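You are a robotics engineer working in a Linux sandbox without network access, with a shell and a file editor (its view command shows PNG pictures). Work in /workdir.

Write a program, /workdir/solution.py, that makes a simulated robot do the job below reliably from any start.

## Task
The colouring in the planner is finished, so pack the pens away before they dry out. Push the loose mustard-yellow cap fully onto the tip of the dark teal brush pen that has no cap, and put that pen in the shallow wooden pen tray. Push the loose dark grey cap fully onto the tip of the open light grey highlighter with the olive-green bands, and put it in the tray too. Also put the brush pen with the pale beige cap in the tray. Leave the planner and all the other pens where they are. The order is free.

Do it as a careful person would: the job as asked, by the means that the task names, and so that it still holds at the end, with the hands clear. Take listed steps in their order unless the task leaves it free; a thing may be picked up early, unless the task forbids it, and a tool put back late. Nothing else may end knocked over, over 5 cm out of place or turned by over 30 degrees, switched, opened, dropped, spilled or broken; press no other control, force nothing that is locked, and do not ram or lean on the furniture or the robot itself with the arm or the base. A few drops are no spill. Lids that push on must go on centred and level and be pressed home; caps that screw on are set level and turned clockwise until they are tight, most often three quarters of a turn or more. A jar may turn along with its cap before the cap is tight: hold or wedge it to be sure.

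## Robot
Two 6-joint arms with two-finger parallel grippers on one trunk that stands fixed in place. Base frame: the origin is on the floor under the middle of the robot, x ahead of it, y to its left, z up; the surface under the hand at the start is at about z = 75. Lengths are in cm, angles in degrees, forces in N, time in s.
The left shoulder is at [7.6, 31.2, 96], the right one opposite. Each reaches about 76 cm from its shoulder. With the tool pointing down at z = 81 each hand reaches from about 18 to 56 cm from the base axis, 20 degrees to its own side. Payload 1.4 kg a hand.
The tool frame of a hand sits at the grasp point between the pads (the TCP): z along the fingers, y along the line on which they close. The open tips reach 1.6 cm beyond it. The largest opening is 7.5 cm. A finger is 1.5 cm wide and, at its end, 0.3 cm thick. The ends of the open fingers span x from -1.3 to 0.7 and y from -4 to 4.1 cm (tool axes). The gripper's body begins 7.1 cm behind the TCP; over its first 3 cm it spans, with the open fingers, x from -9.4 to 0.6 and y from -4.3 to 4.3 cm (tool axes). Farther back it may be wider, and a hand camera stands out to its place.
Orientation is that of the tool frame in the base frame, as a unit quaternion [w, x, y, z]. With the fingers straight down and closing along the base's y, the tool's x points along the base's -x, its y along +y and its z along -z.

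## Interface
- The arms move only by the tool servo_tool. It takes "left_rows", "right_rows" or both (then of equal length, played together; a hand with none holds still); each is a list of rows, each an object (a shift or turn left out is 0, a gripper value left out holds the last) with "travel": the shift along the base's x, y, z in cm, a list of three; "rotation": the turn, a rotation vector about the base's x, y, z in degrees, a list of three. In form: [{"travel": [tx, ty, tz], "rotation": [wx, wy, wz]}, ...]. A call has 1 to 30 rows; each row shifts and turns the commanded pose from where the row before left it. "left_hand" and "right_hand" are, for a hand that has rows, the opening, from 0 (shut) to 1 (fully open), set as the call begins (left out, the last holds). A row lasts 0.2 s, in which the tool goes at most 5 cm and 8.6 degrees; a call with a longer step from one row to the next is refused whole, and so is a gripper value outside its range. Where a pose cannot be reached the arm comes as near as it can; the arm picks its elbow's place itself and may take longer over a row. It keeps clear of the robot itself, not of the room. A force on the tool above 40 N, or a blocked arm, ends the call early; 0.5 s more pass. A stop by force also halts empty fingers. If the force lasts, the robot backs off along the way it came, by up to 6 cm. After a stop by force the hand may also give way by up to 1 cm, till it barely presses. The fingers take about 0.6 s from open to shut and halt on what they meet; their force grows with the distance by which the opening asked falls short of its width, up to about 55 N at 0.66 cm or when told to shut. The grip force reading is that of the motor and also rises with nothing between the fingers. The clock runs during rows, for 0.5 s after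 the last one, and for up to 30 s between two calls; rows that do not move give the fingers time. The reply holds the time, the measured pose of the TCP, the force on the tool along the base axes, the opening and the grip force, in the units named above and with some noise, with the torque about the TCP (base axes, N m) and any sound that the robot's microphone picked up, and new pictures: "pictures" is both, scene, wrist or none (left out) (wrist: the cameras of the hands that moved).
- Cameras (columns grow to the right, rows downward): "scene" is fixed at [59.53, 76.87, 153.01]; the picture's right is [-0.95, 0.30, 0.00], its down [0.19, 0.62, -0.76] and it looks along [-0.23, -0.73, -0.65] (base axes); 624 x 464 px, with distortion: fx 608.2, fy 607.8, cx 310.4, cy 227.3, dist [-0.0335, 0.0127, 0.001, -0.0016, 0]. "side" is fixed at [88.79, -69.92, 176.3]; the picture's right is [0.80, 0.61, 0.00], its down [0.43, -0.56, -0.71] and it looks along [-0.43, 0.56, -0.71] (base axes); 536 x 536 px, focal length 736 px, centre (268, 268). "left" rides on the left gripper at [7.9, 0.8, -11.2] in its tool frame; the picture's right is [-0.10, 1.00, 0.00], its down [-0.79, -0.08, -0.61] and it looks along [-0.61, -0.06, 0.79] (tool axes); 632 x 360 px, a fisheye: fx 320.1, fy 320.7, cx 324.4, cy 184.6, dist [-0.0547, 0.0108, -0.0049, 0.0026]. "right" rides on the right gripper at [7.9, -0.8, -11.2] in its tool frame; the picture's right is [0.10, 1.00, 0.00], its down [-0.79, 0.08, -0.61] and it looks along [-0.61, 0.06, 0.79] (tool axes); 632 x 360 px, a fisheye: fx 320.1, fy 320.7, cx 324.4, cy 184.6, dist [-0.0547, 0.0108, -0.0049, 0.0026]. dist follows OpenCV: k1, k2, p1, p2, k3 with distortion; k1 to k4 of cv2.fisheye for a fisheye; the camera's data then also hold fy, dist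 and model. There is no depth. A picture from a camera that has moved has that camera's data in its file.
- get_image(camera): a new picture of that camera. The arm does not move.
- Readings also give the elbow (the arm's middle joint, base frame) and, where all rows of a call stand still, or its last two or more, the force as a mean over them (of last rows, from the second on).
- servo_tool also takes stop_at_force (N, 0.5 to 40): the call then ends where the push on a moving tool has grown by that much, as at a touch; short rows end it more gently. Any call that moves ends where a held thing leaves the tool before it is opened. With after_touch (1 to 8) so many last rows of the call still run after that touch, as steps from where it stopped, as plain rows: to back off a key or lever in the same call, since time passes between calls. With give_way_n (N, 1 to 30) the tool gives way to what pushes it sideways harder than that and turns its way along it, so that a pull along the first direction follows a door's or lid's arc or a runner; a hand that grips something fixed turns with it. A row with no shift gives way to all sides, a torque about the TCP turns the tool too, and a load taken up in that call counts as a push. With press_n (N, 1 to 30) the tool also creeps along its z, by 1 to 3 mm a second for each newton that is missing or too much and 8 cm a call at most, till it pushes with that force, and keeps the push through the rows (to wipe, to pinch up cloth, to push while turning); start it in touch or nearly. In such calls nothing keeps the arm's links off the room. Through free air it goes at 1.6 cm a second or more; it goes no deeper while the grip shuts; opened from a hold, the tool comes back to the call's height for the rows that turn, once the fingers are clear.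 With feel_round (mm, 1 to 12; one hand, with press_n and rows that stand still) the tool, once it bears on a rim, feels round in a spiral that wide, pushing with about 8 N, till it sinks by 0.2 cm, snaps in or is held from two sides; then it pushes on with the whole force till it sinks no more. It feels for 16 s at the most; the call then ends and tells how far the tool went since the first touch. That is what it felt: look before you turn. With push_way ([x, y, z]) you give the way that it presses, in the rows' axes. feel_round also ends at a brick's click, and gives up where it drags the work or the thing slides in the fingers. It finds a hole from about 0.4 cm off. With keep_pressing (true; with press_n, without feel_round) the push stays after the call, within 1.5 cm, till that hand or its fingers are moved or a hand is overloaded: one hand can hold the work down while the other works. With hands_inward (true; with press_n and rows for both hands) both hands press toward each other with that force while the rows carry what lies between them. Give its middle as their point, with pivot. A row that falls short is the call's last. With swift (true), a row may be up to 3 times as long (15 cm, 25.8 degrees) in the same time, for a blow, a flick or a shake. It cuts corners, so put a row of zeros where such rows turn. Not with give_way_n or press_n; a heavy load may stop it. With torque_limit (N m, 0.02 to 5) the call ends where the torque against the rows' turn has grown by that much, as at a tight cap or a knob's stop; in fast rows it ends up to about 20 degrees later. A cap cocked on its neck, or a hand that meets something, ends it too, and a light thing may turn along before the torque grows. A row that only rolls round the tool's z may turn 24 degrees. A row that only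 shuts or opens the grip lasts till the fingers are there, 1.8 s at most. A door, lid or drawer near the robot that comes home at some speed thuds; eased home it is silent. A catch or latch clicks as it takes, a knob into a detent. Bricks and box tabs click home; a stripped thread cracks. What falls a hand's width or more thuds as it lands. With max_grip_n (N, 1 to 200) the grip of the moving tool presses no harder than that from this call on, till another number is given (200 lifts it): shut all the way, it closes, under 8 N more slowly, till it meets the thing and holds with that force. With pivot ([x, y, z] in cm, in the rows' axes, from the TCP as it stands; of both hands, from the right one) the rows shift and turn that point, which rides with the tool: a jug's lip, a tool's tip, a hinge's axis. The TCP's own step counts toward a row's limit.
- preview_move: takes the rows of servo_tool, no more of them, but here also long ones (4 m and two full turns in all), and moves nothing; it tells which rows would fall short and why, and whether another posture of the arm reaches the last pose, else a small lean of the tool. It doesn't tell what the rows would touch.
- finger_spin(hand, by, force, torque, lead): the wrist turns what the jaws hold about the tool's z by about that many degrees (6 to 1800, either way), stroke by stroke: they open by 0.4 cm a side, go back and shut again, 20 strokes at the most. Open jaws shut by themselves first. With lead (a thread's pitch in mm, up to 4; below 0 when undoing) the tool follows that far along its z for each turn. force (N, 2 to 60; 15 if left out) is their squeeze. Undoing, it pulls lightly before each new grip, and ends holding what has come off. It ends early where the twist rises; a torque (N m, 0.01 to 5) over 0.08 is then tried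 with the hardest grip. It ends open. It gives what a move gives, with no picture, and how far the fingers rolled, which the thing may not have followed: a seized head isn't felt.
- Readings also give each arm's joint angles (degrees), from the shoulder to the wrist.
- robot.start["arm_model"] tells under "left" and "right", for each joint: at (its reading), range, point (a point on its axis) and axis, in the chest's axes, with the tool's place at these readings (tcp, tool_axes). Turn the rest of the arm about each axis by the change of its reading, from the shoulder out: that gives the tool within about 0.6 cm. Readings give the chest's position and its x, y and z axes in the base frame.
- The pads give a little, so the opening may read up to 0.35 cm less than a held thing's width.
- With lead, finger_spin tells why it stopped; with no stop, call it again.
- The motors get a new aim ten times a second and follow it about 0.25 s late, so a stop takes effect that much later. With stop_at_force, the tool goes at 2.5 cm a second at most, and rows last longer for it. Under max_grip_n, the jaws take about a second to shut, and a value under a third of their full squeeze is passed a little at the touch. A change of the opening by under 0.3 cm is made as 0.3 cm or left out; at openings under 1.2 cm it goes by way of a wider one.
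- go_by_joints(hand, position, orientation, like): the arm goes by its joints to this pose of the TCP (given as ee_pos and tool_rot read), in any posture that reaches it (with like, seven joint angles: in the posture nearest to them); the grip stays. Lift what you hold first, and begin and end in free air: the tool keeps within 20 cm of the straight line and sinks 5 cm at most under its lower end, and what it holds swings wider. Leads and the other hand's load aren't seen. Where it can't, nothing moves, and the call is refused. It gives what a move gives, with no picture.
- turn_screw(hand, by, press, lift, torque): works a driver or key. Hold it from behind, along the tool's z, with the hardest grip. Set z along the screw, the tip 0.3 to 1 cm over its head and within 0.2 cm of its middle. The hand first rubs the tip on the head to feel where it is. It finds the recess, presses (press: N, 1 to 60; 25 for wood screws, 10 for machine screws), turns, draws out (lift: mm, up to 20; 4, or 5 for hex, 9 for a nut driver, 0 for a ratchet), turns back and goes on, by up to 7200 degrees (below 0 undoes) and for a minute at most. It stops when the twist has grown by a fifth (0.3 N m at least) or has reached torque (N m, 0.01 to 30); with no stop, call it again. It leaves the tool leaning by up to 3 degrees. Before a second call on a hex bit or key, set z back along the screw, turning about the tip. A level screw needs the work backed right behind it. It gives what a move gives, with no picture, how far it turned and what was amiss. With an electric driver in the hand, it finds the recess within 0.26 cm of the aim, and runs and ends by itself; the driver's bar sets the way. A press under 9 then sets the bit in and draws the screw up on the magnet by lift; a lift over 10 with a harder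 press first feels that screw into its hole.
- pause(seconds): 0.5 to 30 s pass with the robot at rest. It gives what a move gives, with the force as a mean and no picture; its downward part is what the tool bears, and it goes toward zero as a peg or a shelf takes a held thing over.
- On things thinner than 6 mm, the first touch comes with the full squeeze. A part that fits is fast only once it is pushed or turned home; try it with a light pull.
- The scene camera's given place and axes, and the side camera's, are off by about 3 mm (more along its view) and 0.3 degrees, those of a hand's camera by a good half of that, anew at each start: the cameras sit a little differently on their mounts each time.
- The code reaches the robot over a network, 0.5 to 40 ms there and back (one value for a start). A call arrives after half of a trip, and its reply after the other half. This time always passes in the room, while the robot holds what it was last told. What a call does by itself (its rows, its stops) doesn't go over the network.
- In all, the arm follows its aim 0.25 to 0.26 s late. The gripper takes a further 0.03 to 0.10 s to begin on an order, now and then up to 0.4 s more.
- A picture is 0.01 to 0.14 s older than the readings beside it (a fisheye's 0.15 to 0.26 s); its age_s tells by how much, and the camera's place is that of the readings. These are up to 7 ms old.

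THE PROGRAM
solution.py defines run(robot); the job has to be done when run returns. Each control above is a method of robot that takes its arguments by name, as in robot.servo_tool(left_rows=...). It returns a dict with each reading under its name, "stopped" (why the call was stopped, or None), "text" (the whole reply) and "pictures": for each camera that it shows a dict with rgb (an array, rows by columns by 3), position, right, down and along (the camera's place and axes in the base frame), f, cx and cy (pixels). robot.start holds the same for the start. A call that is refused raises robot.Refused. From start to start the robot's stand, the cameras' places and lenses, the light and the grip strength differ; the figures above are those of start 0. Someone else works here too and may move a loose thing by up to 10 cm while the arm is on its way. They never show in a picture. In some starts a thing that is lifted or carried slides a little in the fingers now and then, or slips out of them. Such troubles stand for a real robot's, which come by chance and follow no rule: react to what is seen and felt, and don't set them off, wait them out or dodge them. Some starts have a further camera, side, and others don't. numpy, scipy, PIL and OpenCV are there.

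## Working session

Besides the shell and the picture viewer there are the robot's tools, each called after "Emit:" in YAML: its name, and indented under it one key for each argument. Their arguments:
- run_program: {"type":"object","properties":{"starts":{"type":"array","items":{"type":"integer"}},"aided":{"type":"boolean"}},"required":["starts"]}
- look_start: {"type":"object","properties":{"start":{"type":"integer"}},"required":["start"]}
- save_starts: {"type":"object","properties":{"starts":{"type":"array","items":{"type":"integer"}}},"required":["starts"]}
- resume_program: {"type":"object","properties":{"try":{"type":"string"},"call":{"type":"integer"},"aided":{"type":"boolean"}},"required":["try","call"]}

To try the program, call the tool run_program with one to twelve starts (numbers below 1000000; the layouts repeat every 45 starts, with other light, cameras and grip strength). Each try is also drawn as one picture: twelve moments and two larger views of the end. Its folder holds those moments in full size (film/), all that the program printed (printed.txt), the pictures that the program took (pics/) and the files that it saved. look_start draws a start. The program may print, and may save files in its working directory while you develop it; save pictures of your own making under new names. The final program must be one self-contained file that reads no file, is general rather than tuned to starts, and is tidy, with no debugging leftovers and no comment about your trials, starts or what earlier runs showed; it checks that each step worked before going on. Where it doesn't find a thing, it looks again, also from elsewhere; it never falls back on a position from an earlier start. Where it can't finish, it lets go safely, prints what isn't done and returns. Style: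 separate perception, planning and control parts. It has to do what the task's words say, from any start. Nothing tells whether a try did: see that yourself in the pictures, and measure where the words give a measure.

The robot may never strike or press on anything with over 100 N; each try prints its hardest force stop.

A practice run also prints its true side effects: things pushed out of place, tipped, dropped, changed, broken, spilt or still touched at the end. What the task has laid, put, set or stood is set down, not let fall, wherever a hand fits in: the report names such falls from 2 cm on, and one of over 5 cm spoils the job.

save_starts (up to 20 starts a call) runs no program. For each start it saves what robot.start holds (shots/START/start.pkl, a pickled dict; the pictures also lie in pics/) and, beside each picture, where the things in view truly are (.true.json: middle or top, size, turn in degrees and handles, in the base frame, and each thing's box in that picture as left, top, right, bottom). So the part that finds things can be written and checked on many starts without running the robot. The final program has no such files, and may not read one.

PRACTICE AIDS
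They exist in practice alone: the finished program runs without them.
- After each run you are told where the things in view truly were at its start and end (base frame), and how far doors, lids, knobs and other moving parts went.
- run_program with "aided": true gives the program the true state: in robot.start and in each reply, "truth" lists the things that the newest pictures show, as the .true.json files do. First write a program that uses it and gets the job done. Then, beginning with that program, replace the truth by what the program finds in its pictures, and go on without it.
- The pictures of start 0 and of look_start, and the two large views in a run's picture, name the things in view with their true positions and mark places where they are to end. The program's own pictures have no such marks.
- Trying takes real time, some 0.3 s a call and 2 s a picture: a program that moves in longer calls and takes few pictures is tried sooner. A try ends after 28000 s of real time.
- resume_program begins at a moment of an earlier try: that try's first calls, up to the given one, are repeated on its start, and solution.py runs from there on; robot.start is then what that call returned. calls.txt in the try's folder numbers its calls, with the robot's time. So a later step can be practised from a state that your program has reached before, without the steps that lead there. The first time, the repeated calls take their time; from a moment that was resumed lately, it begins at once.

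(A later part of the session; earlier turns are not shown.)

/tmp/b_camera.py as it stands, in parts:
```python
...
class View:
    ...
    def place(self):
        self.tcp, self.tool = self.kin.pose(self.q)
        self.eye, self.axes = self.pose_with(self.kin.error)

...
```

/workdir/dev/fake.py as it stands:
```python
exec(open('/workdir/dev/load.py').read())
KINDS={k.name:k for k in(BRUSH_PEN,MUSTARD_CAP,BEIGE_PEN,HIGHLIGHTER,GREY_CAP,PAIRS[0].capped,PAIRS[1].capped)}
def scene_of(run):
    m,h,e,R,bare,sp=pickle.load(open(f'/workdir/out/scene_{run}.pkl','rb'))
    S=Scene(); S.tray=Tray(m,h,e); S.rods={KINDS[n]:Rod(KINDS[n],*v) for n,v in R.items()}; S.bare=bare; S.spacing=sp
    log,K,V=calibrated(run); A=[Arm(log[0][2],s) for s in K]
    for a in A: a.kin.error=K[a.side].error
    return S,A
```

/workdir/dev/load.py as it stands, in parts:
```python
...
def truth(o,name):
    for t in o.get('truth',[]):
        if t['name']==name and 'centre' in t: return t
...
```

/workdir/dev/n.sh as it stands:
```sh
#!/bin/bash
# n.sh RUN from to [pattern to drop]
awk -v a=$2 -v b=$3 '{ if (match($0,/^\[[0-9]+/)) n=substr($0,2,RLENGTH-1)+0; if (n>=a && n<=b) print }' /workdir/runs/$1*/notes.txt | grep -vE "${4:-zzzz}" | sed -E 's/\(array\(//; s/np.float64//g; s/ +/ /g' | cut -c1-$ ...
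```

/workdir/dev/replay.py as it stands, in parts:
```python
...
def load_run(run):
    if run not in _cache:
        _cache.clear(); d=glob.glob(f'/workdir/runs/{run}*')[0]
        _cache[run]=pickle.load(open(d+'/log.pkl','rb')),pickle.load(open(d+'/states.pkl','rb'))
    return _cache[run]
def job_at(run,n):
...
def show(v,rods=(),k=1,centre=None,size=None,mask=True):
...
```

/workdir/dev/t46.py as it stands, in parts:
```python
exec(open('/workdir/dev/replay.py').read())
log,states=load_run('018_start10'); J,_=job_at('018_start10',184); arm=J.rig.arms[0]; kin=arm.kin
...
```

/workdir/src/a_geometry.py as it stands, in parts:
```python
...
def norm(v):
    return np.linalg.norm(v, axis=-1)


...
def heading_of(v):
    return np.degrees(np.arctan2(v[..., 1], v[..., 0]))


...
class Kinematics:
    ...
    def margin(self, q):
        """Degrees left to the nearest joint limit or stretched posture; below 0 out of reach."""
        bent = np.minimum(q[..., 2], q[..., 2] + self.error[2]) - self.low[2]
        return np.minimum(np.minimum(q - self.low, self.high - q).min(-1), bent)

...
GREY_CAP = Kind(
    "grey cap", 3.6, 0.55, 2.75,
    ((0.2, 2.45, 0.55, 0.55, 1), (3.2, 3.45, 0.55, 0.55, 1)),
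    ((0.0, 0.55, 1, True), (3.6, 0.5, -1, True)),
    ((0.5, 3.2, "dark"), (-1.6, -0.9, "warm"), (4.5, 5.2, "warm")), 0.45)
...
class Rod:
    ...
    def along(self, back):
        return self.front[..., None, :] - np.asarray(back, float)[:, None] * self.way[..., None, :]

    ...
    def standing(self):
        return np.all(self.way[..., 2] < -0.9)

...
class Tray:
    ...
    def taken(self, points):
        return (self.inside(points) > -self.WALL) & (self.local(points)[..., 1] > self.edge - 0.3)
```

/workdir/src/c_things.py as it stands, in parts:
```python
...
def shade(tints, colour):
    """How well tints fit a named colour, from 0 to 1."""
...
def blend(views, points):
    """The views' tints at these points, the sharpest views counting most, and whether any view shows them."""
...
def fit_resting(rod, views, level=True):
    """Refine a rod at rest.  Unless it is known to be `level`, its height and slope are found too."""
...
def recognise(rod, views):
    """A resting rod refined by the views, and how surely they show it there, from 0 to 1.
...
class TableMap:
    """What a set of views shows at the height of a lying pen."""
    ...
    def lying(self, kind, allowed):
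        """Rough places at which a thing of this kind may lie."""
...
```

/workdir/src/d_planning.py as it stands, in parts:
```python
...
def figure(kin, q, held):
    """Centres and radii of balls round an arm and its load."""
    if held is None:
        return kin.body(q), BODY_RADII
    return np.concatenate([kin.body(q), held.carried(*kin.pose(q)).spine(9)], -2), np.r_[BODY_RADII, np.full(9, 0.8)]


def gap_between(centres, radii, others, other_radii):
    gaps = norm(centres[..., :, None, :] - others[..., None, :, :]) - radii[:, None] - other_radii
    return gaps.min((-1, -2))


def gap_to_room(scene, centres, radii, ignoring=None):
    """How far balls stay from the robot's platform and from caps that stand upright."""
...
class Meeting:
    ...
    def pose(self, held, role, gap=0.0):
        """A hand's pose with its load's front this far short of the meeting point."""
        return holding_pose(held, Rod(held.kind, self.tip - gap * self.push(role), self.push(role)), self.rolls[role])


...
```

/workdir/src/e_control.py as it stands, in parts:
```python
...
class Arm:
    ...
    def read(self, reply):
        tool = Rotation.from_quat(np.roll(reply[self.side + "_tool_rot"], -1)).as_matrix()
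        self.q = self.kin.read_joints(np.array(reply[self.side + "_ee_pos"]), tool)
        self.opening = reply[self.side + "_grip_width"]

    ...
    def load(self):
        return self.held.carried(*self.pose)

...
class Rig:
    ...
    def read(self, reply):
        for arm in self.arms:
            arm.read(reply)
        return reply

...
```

```bash
cd /workdir; cat dev/v5.py dev/mont.py | head -40; cat > dev/v6.py <<'E'
# zooms on a true thing: v6.py NAME run:n,n ...
exec(open('/workdir/dev/replay.py').read())
ims=[]; name=sys.argv[1]; k=int(os.environ.get('K',4))
for spec in sys.argv[2:]:
    run,ns=spec.split(':'); log,_=load_run(run)
    for n in map(int,ns.split(',')):
        J,V=job_at(run,n); t=truth(log[n][2],name)
        for v in V:
            if t is None: continue
            im=show(v,(),k,np.array(t['centre']),(320,240),False); cv2.putText(im,f"{n} {v.kin.side} yaw {t.get('yaw')}",(2,14),0,.5,(255,255,255),1); ims.append(im)
while len(ims)%4: ims.append(ims[0]*0)
cv2.imwrite('/workdir/out/a.png',np.vstack([np.hstack(ims[i:i+4]) for i in range(0,len(ims),4)]))
E
python3 - <<'E'
import pickle
for r in('10','13'):
    st=pickle.load(open(f'/workdir/runs/019_start{r}/states.pkl','rb')); print([s[0] for s in st if s[1]=='look'][:75])
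E
```

```text
exec(open('dev/replay.py').read())
ims=[]
for spec in sys.argv[1:]:
  run,ns=spec.split(':')
  for n in map(int,ns.split(',')):
    J,V=job_at(run,n); L=[a.load for a in J.rig.arms if a.held]; c=max(L,key=lambda r:r.kind.length).front
    for v in V: ims+=[show(v,[],3.0,c,(210,330),False)]
mont(ims,'out/a.png',6)
import sys, cv2, numpy as np
def mont(files, out, cols, scale=1.0):
    ims=[]
    for f in files:
        im=cv2.imread(f) if isinstance(f,str) else f
        if im is None: im=np.zeros((100,100,3),np.uint8)
        if scale!=1: im=cv2.resize(im,None,fx=scale,fy=scale,interpolation=cv2.INTER_AREA if scale<1 else cv2.INTER_CUBIC)
        else: im=im.copy()
        if isinstance(f,str): cv2.putText(im,f[-34:],(3,14),0,0.45,(0,0,255),1)
        ims.append(im)
    h=max(i.shape[0] for i in ims); w=max(i.shape[1] for i in ims)
    rows=(len(ims)+cols-1)//cols
    M=np.zeros((rows*h,cols*w,3),np.uint8)
    for k,i in enumerate(ims):
        M[k//cols*h:k//cols*h+i.shape[0],k%cols*w:k%cols*w+i.shape[1]]=i
    cv2.imwrite(out,M)
if __name__=='__main__':
    mont(sys.argv[4:],sys.argv[1],int(sys.argv[2]),float(sys.argv[3]))
[3, 5, 7, 9, 11, 13, 15, 18, 20, 22, 24, 26, 28, 30, 32, 35, 40, 42, 44, 50, 52, 54, 59, 63, 65, 71, 77, 79, 81, 83, 85, 87, 89, 92, 95, 102, 104, 106, 108, 110, 112, 114, 116, 119, 121, 123, 125, 127, 129, 131, 134, 136, 138, 141, 143, 145, 147, 150, 152, 154, 157, 159, 161, 163, 166, 168, 170, 172, 174, 176, 178, 181, 183, 185, 187]
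[3, 5, 7, 9, 11, 13, 15, 18, 20, 22, 24, 26, 28, 30, 32, 35, 41, 43, 45, 51, 53, 56, 63, 66, 69, 74, 80, 82, 84, 86, 88, 90, 92, 94, 96, 102, 104, 107, 113, 115, 121, 123, 125, 130, 132, 135, 141, 144, 146, 152, 158, 161, 164, 170, 173, 175, 180, 183, 185, 192, 195, 197, 202, 209, 212, 218, 220, 222, 228, 232, 235, 239, 244, 248, 250]
```

```bash
cd /workdir; K=5 python3 dev/v6.py "olive highlighter cap" 019_start13:80,82,88,94,96,102,121,125,144 019_start10:77,79,81,83,85,87,89,119,121,127,129
```

```text
Traceback (most recent call last):
  File "/workdir/dev/v6.py", line 12, in <module>
    cv2.imwrite('/workdir/out/a.png',np.vstack([np.hstack(ims[i:i+4]) for i in range(0,len(ims),4)]))
                                                ~~~~~~~~~^^^^^^^^^^^^
ValueError: all the input array dimensions except for the concatenation axis must match exactly, but along dimension 0, the array at index 0 has size 240 and the array at index 1 has size 0
```

View /workdir/out/a.png

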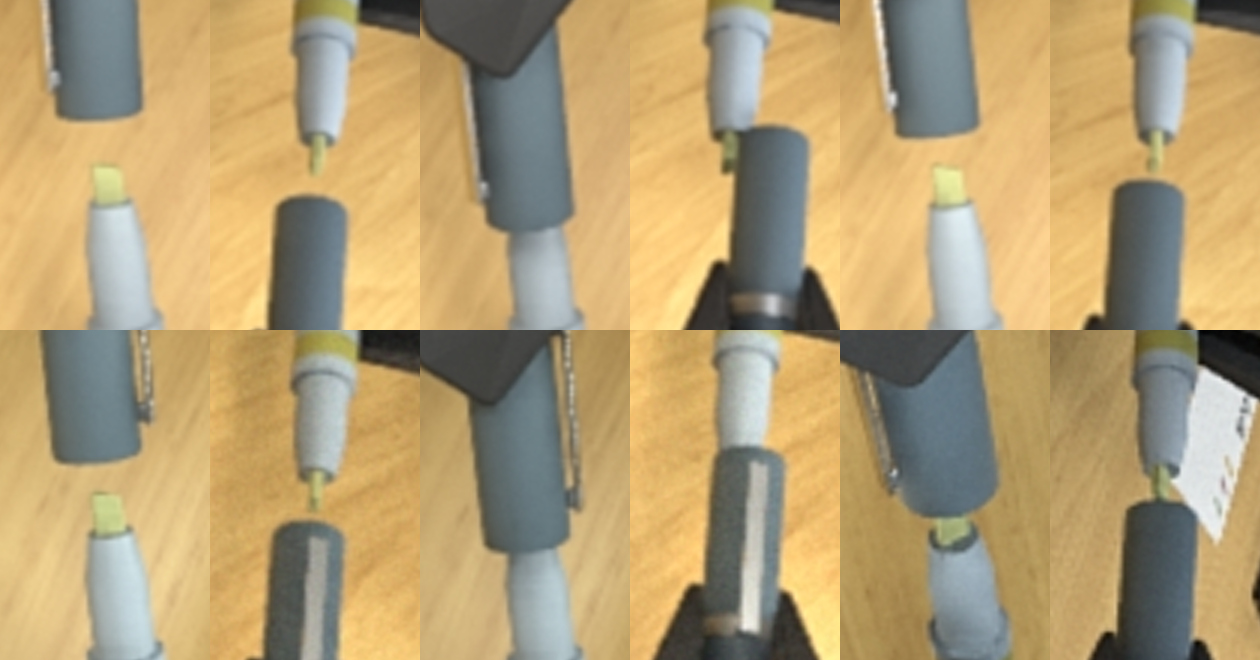

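```bash
cd /workdir; sed -i 's/            if t is None: continue/            if t is None or not v.sees(v.project(np.array([t["centre"]])))[0]: print("unseen",n); continue/' dev/v6.py; K=5 python3 dev/v6.py "olive highlighter cap" 019_start13:80,82,88,90,92,94,96,102,121,125,144 019_start10:77,79,81,83,85,87,89,119,121,127,129,131
```

```text
unseen 90
unseen 83
unseen 87
unseen 129
```

View /workdir/out/a.png

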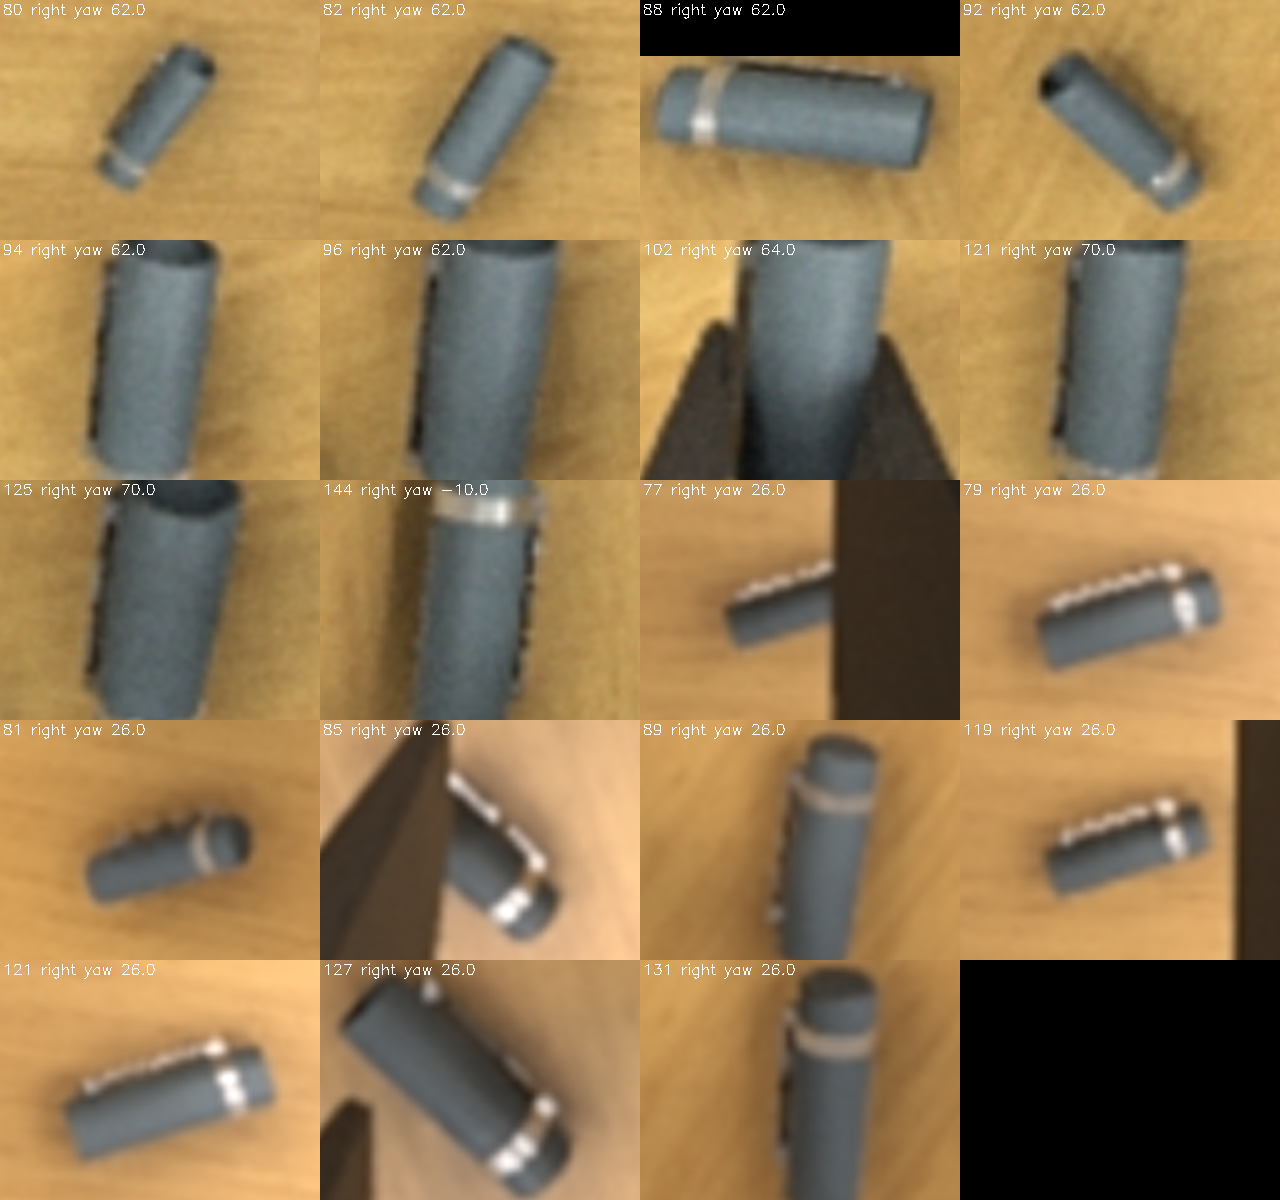

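```bash
cd /workdir; cat >> dev/replay.py <<'E'
def survey_views(run,n):
    import re
    log,states=load_run(run); notes=open(glob.glob(f'/workdir/runs/{run}*')[0]+'/notes.txt').read()
    looks=[s[0] for s in states if s[1]=='look' and s[0]<=n]; marks=[int(x) for x in re.findall(r'\[(\d+) t\d+\] (?:survey| spot| load| face|TROUBLE)',notes)]
    last=max([m for m in marks if m<n],default=0); later=[s[0] for s in states if s[0]>=n and s[1]!='look']+[states[-1][0]]
    J,_=job_at(run,later[0]); V=[]
    for l in looks:
        if l>last:
            for v in job_at(run,l)[1]: v.kin.error=[a for a in J.rig.arms if a.side==v.kin.side][0].kin.error; v.place(); v.n=l; V.append(v)
    return J,V
def surveys_of(run):
    import re
    return sorted({int(x) for x in re.findall(r'\[(\d+) t\d+\] survey',open(glob.glob(f'/workdir/runs/{run}*')[0]+'/notes.txt').read())})
def fmt(r): return f"{r.middle} hd {heading_of(r.way):.0f} rise {np.degrees(np.arcsin(r.way[2])):.0f}"
E
cat > dev/t47.py <<'E'
exec(open('/workdir/dev/replay.py').read())
for spec in sys.argv[2:]:
  run,ns=spec.split(':')
  for n in map(int,ns.split(',')):
    J,V=survey_views(run,n); T=TableMap(V); tray=J.scene.tray; print('==',run,n,len(V))
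    for name in sys.argv[1].split(','):
        kind=[k for k in KINDS.values() if name in k.name][0]; allowed=T.on_table&~tray.taken(T.plan.xy)
        for g in T.lying(kind,allowed)+(T.standing(kind,allowed) if kind is GREY_CAP else []):
            fit=fit_resting(g,V,False); r,s=recognise(g,V)
            parts=[]
            for a,b,c in kind.colours:
                t,seen=blend(V,r.along(np.linspace(a,b,7))); parts.append(f'{c} {shade(t,c).mean():.2f}'+('' if seen.all() else '?'))
            print(name,'guess',fmt(g),'-> ',fmt(r),f'sup {fit.support:.2f} anch {fit.anchors} sure {s:.2f}',*parts)
E
python3 dev/t47.py "grey,open brush" 019_start10:89,131; python3 dev/t47.py "mustard" 019_start15:$(python3 -c "
import re;print(','.join(re.findall(r'\[(\d+) t\d+\] survey',open('/workdir/runs/019_start15/notes.txt').read())[1:-1]))"); W=150 dev/n.sh 019_start15 100 330 'glide|load| to |face|press|beige-|open brush pen mid|highl|SIGHT'
```

```text
== 019_start10 89 7
grey guess [ 12.32 -50.65  75.6 ] hd 51 rise 0 ->  [ 12.35 -50.63  75.59] hd 51 rise -0 sup 0.00 anch 1 sure 0.00 dark 1.00 warm 1.00 warm 1.00
grey guess [ 12.31 -50.63  75.6 ] hd 95 rise 0 ->  [ 12.31 -50.63  75.6 ] hd 95 rise 0 sup 0.00 anch 0 sure 0.00 dark 1.00 warm 1.00 warm 0.54
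grey guess [ 12.16 -49.87  75.6 ] hd 143 rise 0 ->  [ 11.67 -49.55  75.59] hd 143 rise 0 sup 0.00 anch 1 sure 0.00 dark 1.00 warm 1.00 warm 1.00
grey guess [ 12.4  -50.58  75.6 ] hd -123 rise 0 ->  [ 12.55 -50.39  75.52] hd -123 rise 0 sup 0.00 anch 1 sure 0.00 dark 1.00 warm 1.00 warm 1.00
grey guess [ 12.3  -50.86  75.6 ] hd -83 rise 0 ->  [ 12.3  -50.86  75.6 ] hd -83 rise 0 sup 0.00 anch 0 sure 0.00 dark 1.00 warm 0.67 warm 1.00
grey guess [ 12.38 -49.76  75.6 ] hd -69 rise 0 ->  [ 12.06 -49.3   75.54] hd -70 rise -0 sup 0.00 anch 1 sure 0.00 dark 1.00 warm 1.00 warm 1.00
grey guess [ 38.2 -23.7  76.8] hd 0 rise -90 ->  [ 38.96 -23.37  76.8 ] hd 0 rise -90 sup 0.10 anch 2 sure 0.00 dark 0.08 warm 0.91 warm 1.00
grey guess [ 41.1 -47.6  76.8] hd 0 rise -90 ->  [ 41.1 -47.6  76.8] hd 0 rise -90 sup 0.00 anch 0 sure 0.00 dark 0.23 warm 1.00 warm 0.22
grey guess [54.87 36.6  76.8 ] hd 0 rise -90 ->  [58.33 42.63 76.81] hd 0 rise -90 sup 0.00 anch 4 sure 0.00 dark 0.00? warm 1.00? warm 1.00?
grey guess [33.4 23.2 76.8] hd 0 rise -90 ->  [33.91 22.73 76.8 ] hd 0 rise -90 sup 0.05 anch 1 sure 0.00 dark 0.04 warm 1.00 warm 1.00
open brush guess [ 56.23 -32.95  75.6 ] hd -116 rise 0 ->  [ 56.69 -32.34  75.44] hd -115 rise -2 sup 0.96 anch 3 sure 0.00 teal 1.00 teal 0.68 teal 1.00 wood 1.00 warm 1.00 warm 1.00
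open brush guess [ 57.   -31.22  75.6 ] hd 65 rise 0 ->  [ 57.14 -31.32  75.47] hd 66 rise 2 sup 0.93 anch 3 sure 0.66 teal 1.00 teal 1.00 teal 0.71 wood 0.71 warm 1.00 warm 1.00
open brush guess [51.45 16.22 75.6 ] hd 158 rise 0 ->  [51.55 16.9  75.29] hd 160 rise 2 sup 0.70 anch 2 sure 0.00 teal 0.78 teal 0.67 teal 1.00 wood 0.03 warm 1.00 warm 1.00
open brush guess [42.3  20.75 75.6 ] hd -2 rise 0 ->  [43.94 21.59 75.22] hd 2 rise -1 sup 0.74 anch 2 sure 0.14 teal 1.00 teal 1.00 teal 0.19 wood 1.00 warm 1.00 warm 1.00
open brush guess [41.85 20.7  75.6 ] hd 179 rise 0 ->  [42.94 21.53 75.26] hd -178 rise 1 sup 0.61 anch 2 sure 0.00 teal 1.00 teal 0.21 teal 1.00 wood 1.00 warm 1.00 warm 1.00
== 019_start10 131 14
grey guess [ 12.16 -50.48  75.6 ] hd 84 rise 0 ->  [ 12.16 -50.48  75.6 ] hd 84 rise 0 sup 0.00 anch 0 sure 0.00 dark 1.00 warm 1.00 warm 0.01
grey guess [ 12.15 -50.68  75.6 ] hd -99 rise 0 ->  [ 12.15 -50.68  75.6 ] hd -99 rise 0 sup 0.00 anch 0 sure 0.00 dark 1.00 warm 0.02 warm 1.00
grey guess [ 12.12 -48.86  75.6 ] hd 110 rise 0 ->  [ 12.12 -48.86  75.6 ] hd 110 rise 0 sup 0.00 anch 0 sure 0.00 dark 1.00 warm 1.00 warm 1.00
grey guess [ 12.19 -48.52  75.6 ] hd -74 rise 0 ->  [ 12.19 -48.52  75.6 ] hd -74 rise 0 sup 0.00 anch 0 sure 0.00 dark 1.00 warm 0.92 warm 1.00
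grey guess [ 12.17 -48.5   75.6 ] hd -108 rise 0 ->  [ 12.17 -48.5   75.6 ] hd -108 rise 0 sup 0.00 anch 0 sure 0.00 dark 1.00 warm 1.00 warm 1.00
grey guess [ 12.21 -48.08  75.6 ] hd 78 rise 0 ->  [ 12.21 -48.08  75.6 ] hd 78 rise 0 sup 0.00 anch 0 sure 0.00 dark 1.00 warm 1.00 warm 1.00
grey guess [ 38.68 -24.12  76.8 ] hd 0 rise -90 ->  [ 38.98 -24.09  76.8 ] hd 0 rise -90 sup 0.29 anch 7 sure 0.00 dark 0.83 warm 0.60 warm 1.00
grey guess [47.48 18.92 76.8 ] hd 0 rise -90 ->  [46.64 18.74 76.8 ] hd 0 rise -90 sup 0.21 anch 5 sure 0.00 dark 0.55 warm 0.41 warm 1.00
grey guess [33.6 28.4 76.8] hd 0 rise -90 ->  [33.93 27.98 76.8 ] hd 0 rise -90 sup 0.23 anch 7 sure 0.00 dark 0.24 warm 0.66 warm 1.00
grey guess [55.04 39.72 76.8 ] hd 0 rise -90 ->  [55.42 40.53 76.8 ] hd 0 rise -90 sup 0.00 anch 1 sure 0.00 dark 0.44 warm 1.00 warm 0.48
grey guess [47.6 21.6 76.8] hd 0 rise -90 ->  [48.73 21.1  76.8 ] hd 0 rise -90 sup 0.20 anch 4 sure 0.00 dark 0.20 warm 0.48 warm 1.00
grey guess [ 41.5 -47.2  76.8] hd 0 rise -90 ->  [ 40.56 -49.76  76.8 ] hd 0 rise -90 sup 0.00 anch 0 sure 0.00 dark 0.00 warm 1.00 warm 1.00
open brush guess [42.61 21.06 75.6 ] hd -179 rise 0 ->  [42.93 21.08 75.52] hd -179 rise -0 sup 0.68 anch 7 sure 0.00 teal 1.00 teal 1.00 teal 1.00 wood 1.00 warm 1.00 warm 1.00
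open brush guess [43.84 21.06 75.6 ] hd 1 rise 0 ->  [43.93 21.1  75.5 ] hd 1 rise -0 sup 0.72 anch 10 sure 0.72 teal 1.00 teal 1.00 teal 1.00 wood 1.00 warm 1.00 warm 1.00
open brush guess [ 56.26 -33.02  75.6 ] hd -116 rise 0 ->  [ 56.46 -33.72  75.12] hd -113 rise -3 sup 0.81 anch 5 sure 0.81 teal 1.00 teal 1.00 teal 0.86 wood 1.00 warm 1.00 warm 1.00
open brush guess [51.49 16.48 75.6 ] hd 159 rise 0 ->  [51.47 16.66 75.4 ] hd 157 rise 0 sup 0.91 anch 8 sure 0.02 teal 1.00 teal 1.00 teal 1.00 wood 0.02 warm 1.00 warm 1.00
open brush guess [ 56.82 -31.41  75.6 ] hd 66 rise 0 ->  [ 56.87 -32.81  75.14] hd 68 rise 3 sup 0.80 anch 6 sure 0.00 teal 1.00 teal 0.71 teal 1.00 wood 0.00 warm 1.00 warm 1.00
open brush guess [46.45 18.58 75.6 ] hd -18 rise 0 ->  [46.54 18.76 75.45] hd -23 rise -0 sup 0.56 anch 0 sure 0.00 teal 1.00 teal 0.33 teal 1.00 wood 0.00 warm 0.00 warm 1.00
== 019_start15 202 14
mustard guess [45.33 -4.82 75.6 ] hd -72 rise 0 ->  [45.45 -4.86 75.65] hd -76 rise 0 sup 0.47 anch 17 sure 0.00 teal 1.00 mustard 0.97 warm 1.00 warm 1.00
mustard guess [45.16 -5.05 75.6 ] hd -48 rise 0 ->  [45.44 -4.81 75.64] hd -73 rise -1 sup 0.46 anch 18 sure 0.00 teal 1.00 mustard 0.99 warm 1.00 warm 1.00
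== 019_start15 233 14
mustard guess [45.37 -4.84 75.6 ] hd -75 rise 0 ->  [45.46 -4.77 75.59] hd -75 rise -2 sup 0.44 anch 18 sure 0.00 teal 1.00 mustard 1.00 warm 1.00 warm 1.00
mustard guess [45.1  -4.98 75.6 ] hd -53 rise 0 ->  [45.44 -4.78 75.57] hd -72 rise -3 sup 0.47 anch 19 sure 0.00 teal 1.00 mustard 1.00 warm 1.00 warm 1.00
== 019_start15 265 14
mustard guess [45.38 -4.7  75.6 ] hd -76 rise 0 ->  [45.38 -4.9  75.73] hd -75 rise 1 sup 0.58 anch 17 sure 0.58 teal 1.00 mustard 0.89 warm 1.00 warm 1.00
mustard guess [45.   -4.89 75.6 ] hd -54 rise 0 ->  [45.4  -4.89 75.69] hd -73 rise -1 sup 0.53 anch 17 sure 0.53 teal 1.00 mustard 0.87 warm 1.00 warm 1.00
[100 t222] SEATED True
[102 t226] CAPPED
[115 t255] TAKE mustard cap left back 2.4 way [-1. -0. -0.]
[117 t264] spot mustard cap mid [37.79 27.74 75.61] hd -0.6 rise -0.0 sure 1.00 moved [ 0.07 -0.01 -0. ] T [37.6, 28. , 75.6]), -90.0, 91)
[120 t268] spot mustard cap mid [37.71 27.71 75.61] hd -0.4 rise -0.0 sure 1.00 moved [-0.08 -0.03 -0. ] T [37.6, 28. , 75.6]), -90.0, 91)
[126 t279] width 1.23
[126 t279] PUT left mustard cap mid [34. 18. 75.61] hd -20.0 rise 0.0
[136 t296] spot mustard cap mid [34.02 18.07 75.61] hd -19.7 rise -0.0 sure 1.00 moved [ 0.02 0.07 -0. ] T [34. , 18.3, 75.6]), -109.0, 91)
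[136 t296] TAKE open brush pen left back 12.5 way [-1. -0. -0.]
[146 t316] width 0.9
[157 t337] TAKE mustard cap right back 4.0 way [1. 0. 0.]
[161 t354] spot mustard cap mid [34.11 18.05 75.61] hd -19.8 rise -0.0 sure 1.00 moved [ 0.09 -0.01 -0. ] T [34. , 18.3, 75.6]), -109.0, 91)
[164 t359] spot mustard cap mid [34.09 18.03 75.61] hd -19.9 rise 0.0 sure 1.00 moved [-0.02 -0.03 -0. ] T [34. , 18.3, 75.6]), -109.0, 91)
[170 t370] width 1.15
[170 t370] TAKE open brush pen left back 4.9 way [1. 0. 0.]
[171 t373] MSG stopped in row 11 (right hand): the held thing left the tool; the commanded pose is now the measured one thud ['heard: thud', 'stopped 
[171 t373] TROUBLE a move was cut short: stopped in row 11 (right hand): the held thing left the tool; the commanded pose is now the measured one
[202 t448] survey Tray(middle=array([32.84, -0.29]), heading=(-0.7141069703443902), edge=(-2.2000000000000353)) 
[202 t448] TROUBLE the mustard cap is not found
[233 t524] survey Tray(middle=array([32.78, -0.21]), heading=(-0.9203537213860964), edge=(-2.2000000000000353)) 
[233 t524] TROUBLE the mustard cap is not found
[265 t605] survey Tray(middle=array([32.87, -0.21]), heading=(-0.9953547443760367), edge=(-2.2000000000000353)) 
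 mustard cap mid [45.46 -4.84 75.61] hd -74.4 rise 0.0
[265 t605] TAKE mustard cap right back 4.0 way [1. 0. 0.]
[268 t622] spot mustard cap mid [45.42 -4.76 75.61] hd -74.9 rise 0.0 sure 1.00 moved [-0.04 0.09 -0. ] T [45.6, -4.4, 75.6]), -165.0, 91)
[271 t627] spot mustard cap mid [45.5 -4.65 75.61] hd -77.2 rise 0.0 sure 0.86 moved [ 0.09 0.11 -0. ] T [45.6, -4.4, 75.6]), -165.0, 91)
[277 t637] width 1.18
[277 t637] TAKE open brush pen left back 4.9 way [ 0.98 0. -0.21]
[288 t662] width 0.88
[300 t688] TAKE open brush pen left back 4.9 way [0.98 0. 0.21]
[310 t705] width 0.9
[310 t705] MEET left [28. 15. 82.] 15.0 -0.26 [-10. -50.]
```

```bash
cd /workdir; W=190 dev/n.sh 019_start13 96 121 'zzz' | head -30; python3 - <<'E'
exec(open('/workdir/dev/replay.py').read())
log,_=load_run('019_start13')
for n in range(103,112):
    nm,k,o=log[n]; print(n,len(k.get('right_rows',[])),k.get('right_hand'),o['right_ee_pos'],o['right_contact_force'],o['right_grip_width'],o['right_joint angles'],(truth(o,'olive highlighter cap') or {}).get('centre'))
print(np.array([r.get('travel',[0,0,0]) for r in log[110][1]['right_rows']]))
J,_=job_at('019_start13',282); L,R=J.rig.arms
print(L.pose[0],R.pose[0],L.q,R.q,gap_between(*figure(L.kin,L.q,L.held),*figure(R.kin,R.q,R.held)),gap_to_room(J.scene,*figure(R.kin,R.q,R.held)),R.kin.margin(R.q))
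for n in range(277,284): o=log[n][2]; print(n,list(log[n][1]),o['left_ee_pos'],o['right_ee_pos'])
E
W=220 dev/n.sh 019_start17 150 260 'glide|load| to |face|press|beige-|open brush pen mid|highl|SIGHT|spot' | head -30
```

```text
[96 t236] spot grey cap mid [ 36.04 -36.34 75.55] hd -25.8 rise -0.0 sure 1.00 moved [ 0.04 0.11 -0. ] T [ 35.8, -36.2, 75.5]), 62.0, 91)
[98 t239] glide right [ 0.21 -0.06 -0.03]
[99 t241] glide right [ 0.16 -0.01 0.73]
[101 t246] glide right [-0.12 -0.03 -0.2 ]
[102 t246] load grey cap mid [ 35.91 -36.19 79.9 ] hd -26.0 rise 0.3 sup 1.00 [0.4] 2 back 1.80>1.47 T [ 35.8, -36.1, 79.6]), 64.0, 90)
[102 t246] width 1.17
[102 t246] PUT right grey cap mid [ 36. -36. 75.55] hd 80.0 rise 0.0
[104 t252] load grey cap mid [ 35.78 -36.12 79.63] hd 79.3 rise -0.0 sup 1.00 [0.4] 2 back 1.80>1.68 T [ 35.7, -36. , 79.3]), 169.0, 90)
[106 t256] glide right [ 0.02 0.01 -0.01]
[107 t256] load grey cap mid [ 35.87 -36.06 77.74] hd 79.8 rise 0.0 sup 1.00 [0.4] 2 back 1.80>1.69 T [ 35.9, -35.9, 77.5]), 170.0, 90)
[109 t260] glide right [ 0.12 -0. 0.11]
[110 t261] MSG stopped in row 5 (right hand): the force on the tool passed its limit at 40 N (the readings are from after the stop); the commanded pose is now the measured one None ['stops s
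[110 t261] TROUBLE a move was cut short: stopped in row 5 (right hand): the force on the tool passed its limit at 40 N (the readings are from after the stop); the commanded pose is now the m
[111 t264] glide right [ 0.17 -0.06 -0.05]
[111 t264] survey Tray(middle=array([32.95, -5.08]), heading=(-0.10397660439764222), edge=(-2.300000000000035)) 
 beige-capped pen mid [58.04 10.82 75.5 ] hd -23.9 rise -0.0 
 open brush pen mid [49.13 15.91 75.5 ] hd -0.0 rise -0.0 
 mustard cap mid [37.52 22.89 75.61] hd 4.0 rise -0.0
[111 t264] PUT right grey cap mid [ 36. -36. 75.55] hd -20.0 rise 0.0
[113 t270] load grey cap mid [ 35.59 -35.72 79.91] hd -19.7 rise 0.0 sup 1.00 [0.4] 2 back 1.80>1.45 T [ 35.6, -35.6, 79.6]), 70.0, 90)
[114 t272] glide right [-0.02 -0.03 0.02]
[115 t273] load grey cap mid [ 35.71 -35.81 77.77] hd -20.2 rise -0.1 sup 1.00 [0.4] 2 back 1.80>1.47 T [ 35.6, -35.7, 77.5]), 70.0, 90)
[116 t274] glide right [ 0.03 -0.02 -0.01]
[117 t277] glide right [ 0.05 -0.04 0.73]
[119 t281] glide right [-0.13 0.16 -0.1 ]
[121 t283] spot grey cap mid [ 35.83 -35.83 75.55] hd -19.5 rise -0.0 sure 1.00 moved [-0.17 0.17 -0. ] T [ 35.7, -35.7, 75.5]), 70.0, 91)
[121 t283] TAKE grey cap right back 1.8 way [-0.98 -0. 0.21]
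103 21 None [35.98, -35.67, 80.39] [2.4, -0.7, -0.2] 1.17 [-2.0, 22.0, 0.0, 121.6, 38.0, 90.9, -83.9] [35.7, -36.0, 79.3]
104 1 None [35.98, -35.67, 80.39] [2.5, -0.2, -1.4] 1.17 [-1.9, 22.0, 0.0, 121.6, 38.0, 90.9, -83.9] [35.7, -36.0, 79.3]
105 8 None [36.06, -35.64, 78.38] [0.7, 0.2, -0.7] 1.17 [-1.9, 25.2, 0.0, 122.7, 33.7, 90.9, -84.3] [35.9, -35.9, 77.4]
106 6 None [36.04, -35.63, 78.5] [0.4, -0.2, -0.9] 1.17 [-1.8, 24.7, 0.0, 123.1, 33.3, 90.9, -84.3] [35.9, -35.9, 77.5]
107 1 None [36.05, -35.62, 78.5] [0.5, -0.1, -1.5] 1.17 [-1.8, 24.7, 0.0, 123.1, 33.3, 90.9, -84.3] [35.9, -35.9, 77.5]
108 6 None [36.11, -35.64, 78.15] [-0.7, -0.8, 0.4] 1.17 [-1.9, 25.2, 0.0, 123.4, 32.4, 90.9, -84.2] [35.9, -35.9, 77.1]
109 6 None [36.14, -35.64, 78.11] [3.7, -0.5, -1.1] 1.17 [-1.9, 25.2, 0.0, 123.4, 32.2, 90.9, -84.3] [35.9, -35.9, 77.1]
110 8 None [35.91, -35.59, 76.54] [0.0, 0.1, 0.6] 1.17 [-1.8, 27.8, 0.0, 124.4, 29.1, 91.0, -84.2] [35.7, -35.9, 75.5]
111 11 None [36.12, -35.66, 80.69] [-0.7, 0.2, -0.5] 1.17 [-1.9, 21.4, 0.0, 121.6, 38.0, 91.0, -84.2] [35.9, -35.9, 79.7]
[[-0.23  0.01 -0.31]
 [-0.06  0.   -0.77]
 [-0.06  0.   -0.77]
 [-0.06  0.   -0.77]
 [ 0.    0.    0.  ]
 [ 0.    0.    0.  ]
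 [ 0.    0.    0.  ]
 [ 0.35 -0.01  0.37]]
[ 37.8  -17.17  82.28] [29.04 -9.74 83.74] [42.66 71.9  44.94 35.36 38.29 31.8 ] [ 50.58   3.95 139.15  17.16  91.15 -82.74] 3.0143327431837035 3.6426815806027406 20.85198011575301
277 ['right_rows'] [37.32, -18.63, 81.95] [32.56, -13.02, 83.01]
278 ['left_rows', 'right_rows', 'pictures'] [37.32, -18.63, 81.95] [32.56, -13.02, 83.01]
279 ['right_rows'] [37.15, -18.5, 81.92] [31.78, -11.76, 83.34]
280 ['right_rows'] [37.14, -18.51, 81.92] [31.16, -10.86, 83.6]
281 ['left_rows'] [37.19, -18.44, 82.66] [31.14, -10.83, 83.6]
282 ['right_rows'] [37.2, -18.45, 82.69] [29.24, -9.14, 83.62]
283 ['left_rows'] [30.66, 42.6, 84.3] [29.24, -9.13, 83.63]
[155 t336] TAKE mustard cap left back 4.0 way [1. 0. 0.]
[164 t355] width 1.18
[164 t355] TAKE open brush pen right back 4.9 way [1. 0. 0.]
[174 t379] width 0.9
[174 t379] MEET right [31. 15. 82.] -150.0 0.0 [-60. 0.]
[195 t425] THREADED True gap -3.47 miss 0.08 skew 0.4
[200 t431] MSG None None ['left hand out of reach, approached as far as the arm can: row 1 (row 1: the arm would meet the other arm; short by 0.9 cm and 2.0 degrees)']
[200 t431] TROUBLE a move was cut short: out of reach
[203 t438] survey Tray(middle=array([32.98, -4.9 ]), heading=(-0.22628322073737356), edge=(-2.2000000000000353)) 
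[205 t446] MEET right [31. 12. 82.] -150.0 0.0 [-60. 0.]
[206 t452] TROUBLE the left hand has no free way
[206 t452] survey Tray(middle=array([32.98, -4.9 ]), heading=(-0.22628322073737356), edge=(-2.2000000000000353)) 
[206 t452] MEET right [31. 12. 82.] -150.0 0.0 [-60. 0.]
[207 t456] TROUBLE the left hand has no free way
[207 t456] survey Tray(middle=array([32.98, -4.9 ]), heading=(-0.22628322073737356), edge=(-2.2000000000000353)) 
[219 t481] TAKE open brush pen right back 4.9 way [0.98 0. 0.21]
[231 t501] width 0.9
[231 t501] MEET right [34. -9. 82.] -15.0 0.0 [ 0. 60.]
[250 t542] THREADED True gap -3.28 miss 0.06 skew 0.7
[256 t550] MSG None snap ['heard: snap']
[260 t557] SEATED True
```

```bash
cd /workdir; cat > dev/t48.py <<'E'
exec(open('/workdir/dev/replay.py').read())
import re
for d in sorted(glob.glob('/workdir/runs/01[34589]_*')):
    notes=open(d+'/notes.txt').read(); run=os.path.basename(d)
    for m in re.finditer(r'\[(\d+) t(\d+)\] MSG stopped in row (\d+) \((\w+) hand\): the held thing left',notes):
        n=int(m.group(1)); side=m.group(4); log=pickle.load(open(d+'/log.pkl','rb'))
        takes=re.findall(r'\[(\d+) t(\d+)\] TAKE (.*?) '+side,notes[:m.start()]); alltakes=re.findall(r'TAKE',notes[:m.start()])
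        g=[i for i in range(n) if log[i][1].get(side+'_hand')==0][-1]
        path=sum(norm(np.array(log[i+1][2][side+'_ee_pos'])-log[i][2][side+'_ee_pos']) for i in range(g,n))
        print(run,n,side,takes[-1][2],'take#',len(alltakes),'held for',round(log[n][2]['time']-log[g][2]['time']),'s, carried',round(path),'from',log[n-1][2][side+'_ee_pos'],'to',log[n][2][side+'_ee_pos'],'grip',log[n-1][2][side+'_grip_force'],log[n-1][2][side+'_grip_width'],'>',log[n][2][side+'_grip_width'])
    sl=[(a,k,b,c) for a,k,b,c in re.findall(r'\[(\d+) t\d+\]  load (.*?) mid.*?back ([\d.]+)>([\d.]+)',notes) if abs(float(b)-float(c))>0.4]
    if sl: print('   slides',run,sl[:5])
E
python3 dev/t48.py
```

```text
014_start3 235 right mustard cap take# 7 held for 96 s, carried 126 from [41.33, -16.0, 82.09] to [42.97, -34.3, 81.77] grip 50.8 1.12 > 0.0
015_start3 186 right mustard cap take# 7 held for 41 s, carried 72 from [30.17, -42.18, 80.86] to [30.49, -35.31, 81.07] grip 51.5 1.15 > 0.0
015_start3 242 right mustard cap take# 8 held for 73 s, carried 45 from [30.72, -36.22, 84.37] to [34.99, -37.84, 83.15] grip 50.8 1.04 > 0.0
   slides 015_start3 [('103', 'capped highlighter', '5.78', '6.64'), ('106', 'capped highlighter', '6.64', '5.66')]
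   slides 015_start8 [('53', 'open highlighter', '4.09', '5.03')]
   slides 018_start3 [('124', 'mustard cap', '4.00', '4.41'), ('126', 'mustard cap', '4.00', '4.59'), ('128', 'mustard cap', '4.00', '4.60')]
018_start8 236 right mustard cap take# 10 held for 9 s, carried 55 from [32.72, 18.87, 80.79] to [42.38, -31.67, 81.42] grip 55.1 1.09 > 0.0
   slides 018_start8 [('52', 'open highlighter', '4.09', '4.95')]
019_start10 73 right grey cap take# 3 held for 43 s, carried 39 from [30.7, -42.17, 83.13] to [44.25, -23.3, 83.26] grip 53.3 0.99 > 0.0
   slides 019_start12 [('106', 'capped highlighter', '5.44', '6.21')]
019_start13 76 right grey cap take# 3 held for 38 s, carried 32 from [30.96, -41.91, 83.02] to [41.46, -29.38, 83.14] grip 54.3 0.99 > 0.0
019_start15 171 right mustard cap take# 7 held for 7 s, carried 34 from [32.38, 19.24, 81.31] to [47.01, -7.14, 80.92] grip 54.3 1.15 > 0.0
   slides 019_start17 [('102', 'capped highlighter', '5.49', '6.35'), ('105', 'capped highlighter', '6.35', '5.47'), ('122', 'mustard cap', '4.00', '4.46'), ('124', 'mustard cap', '4.00', '4.42'), ('127', 'mustard cap', '4.00', '4.43')]
```

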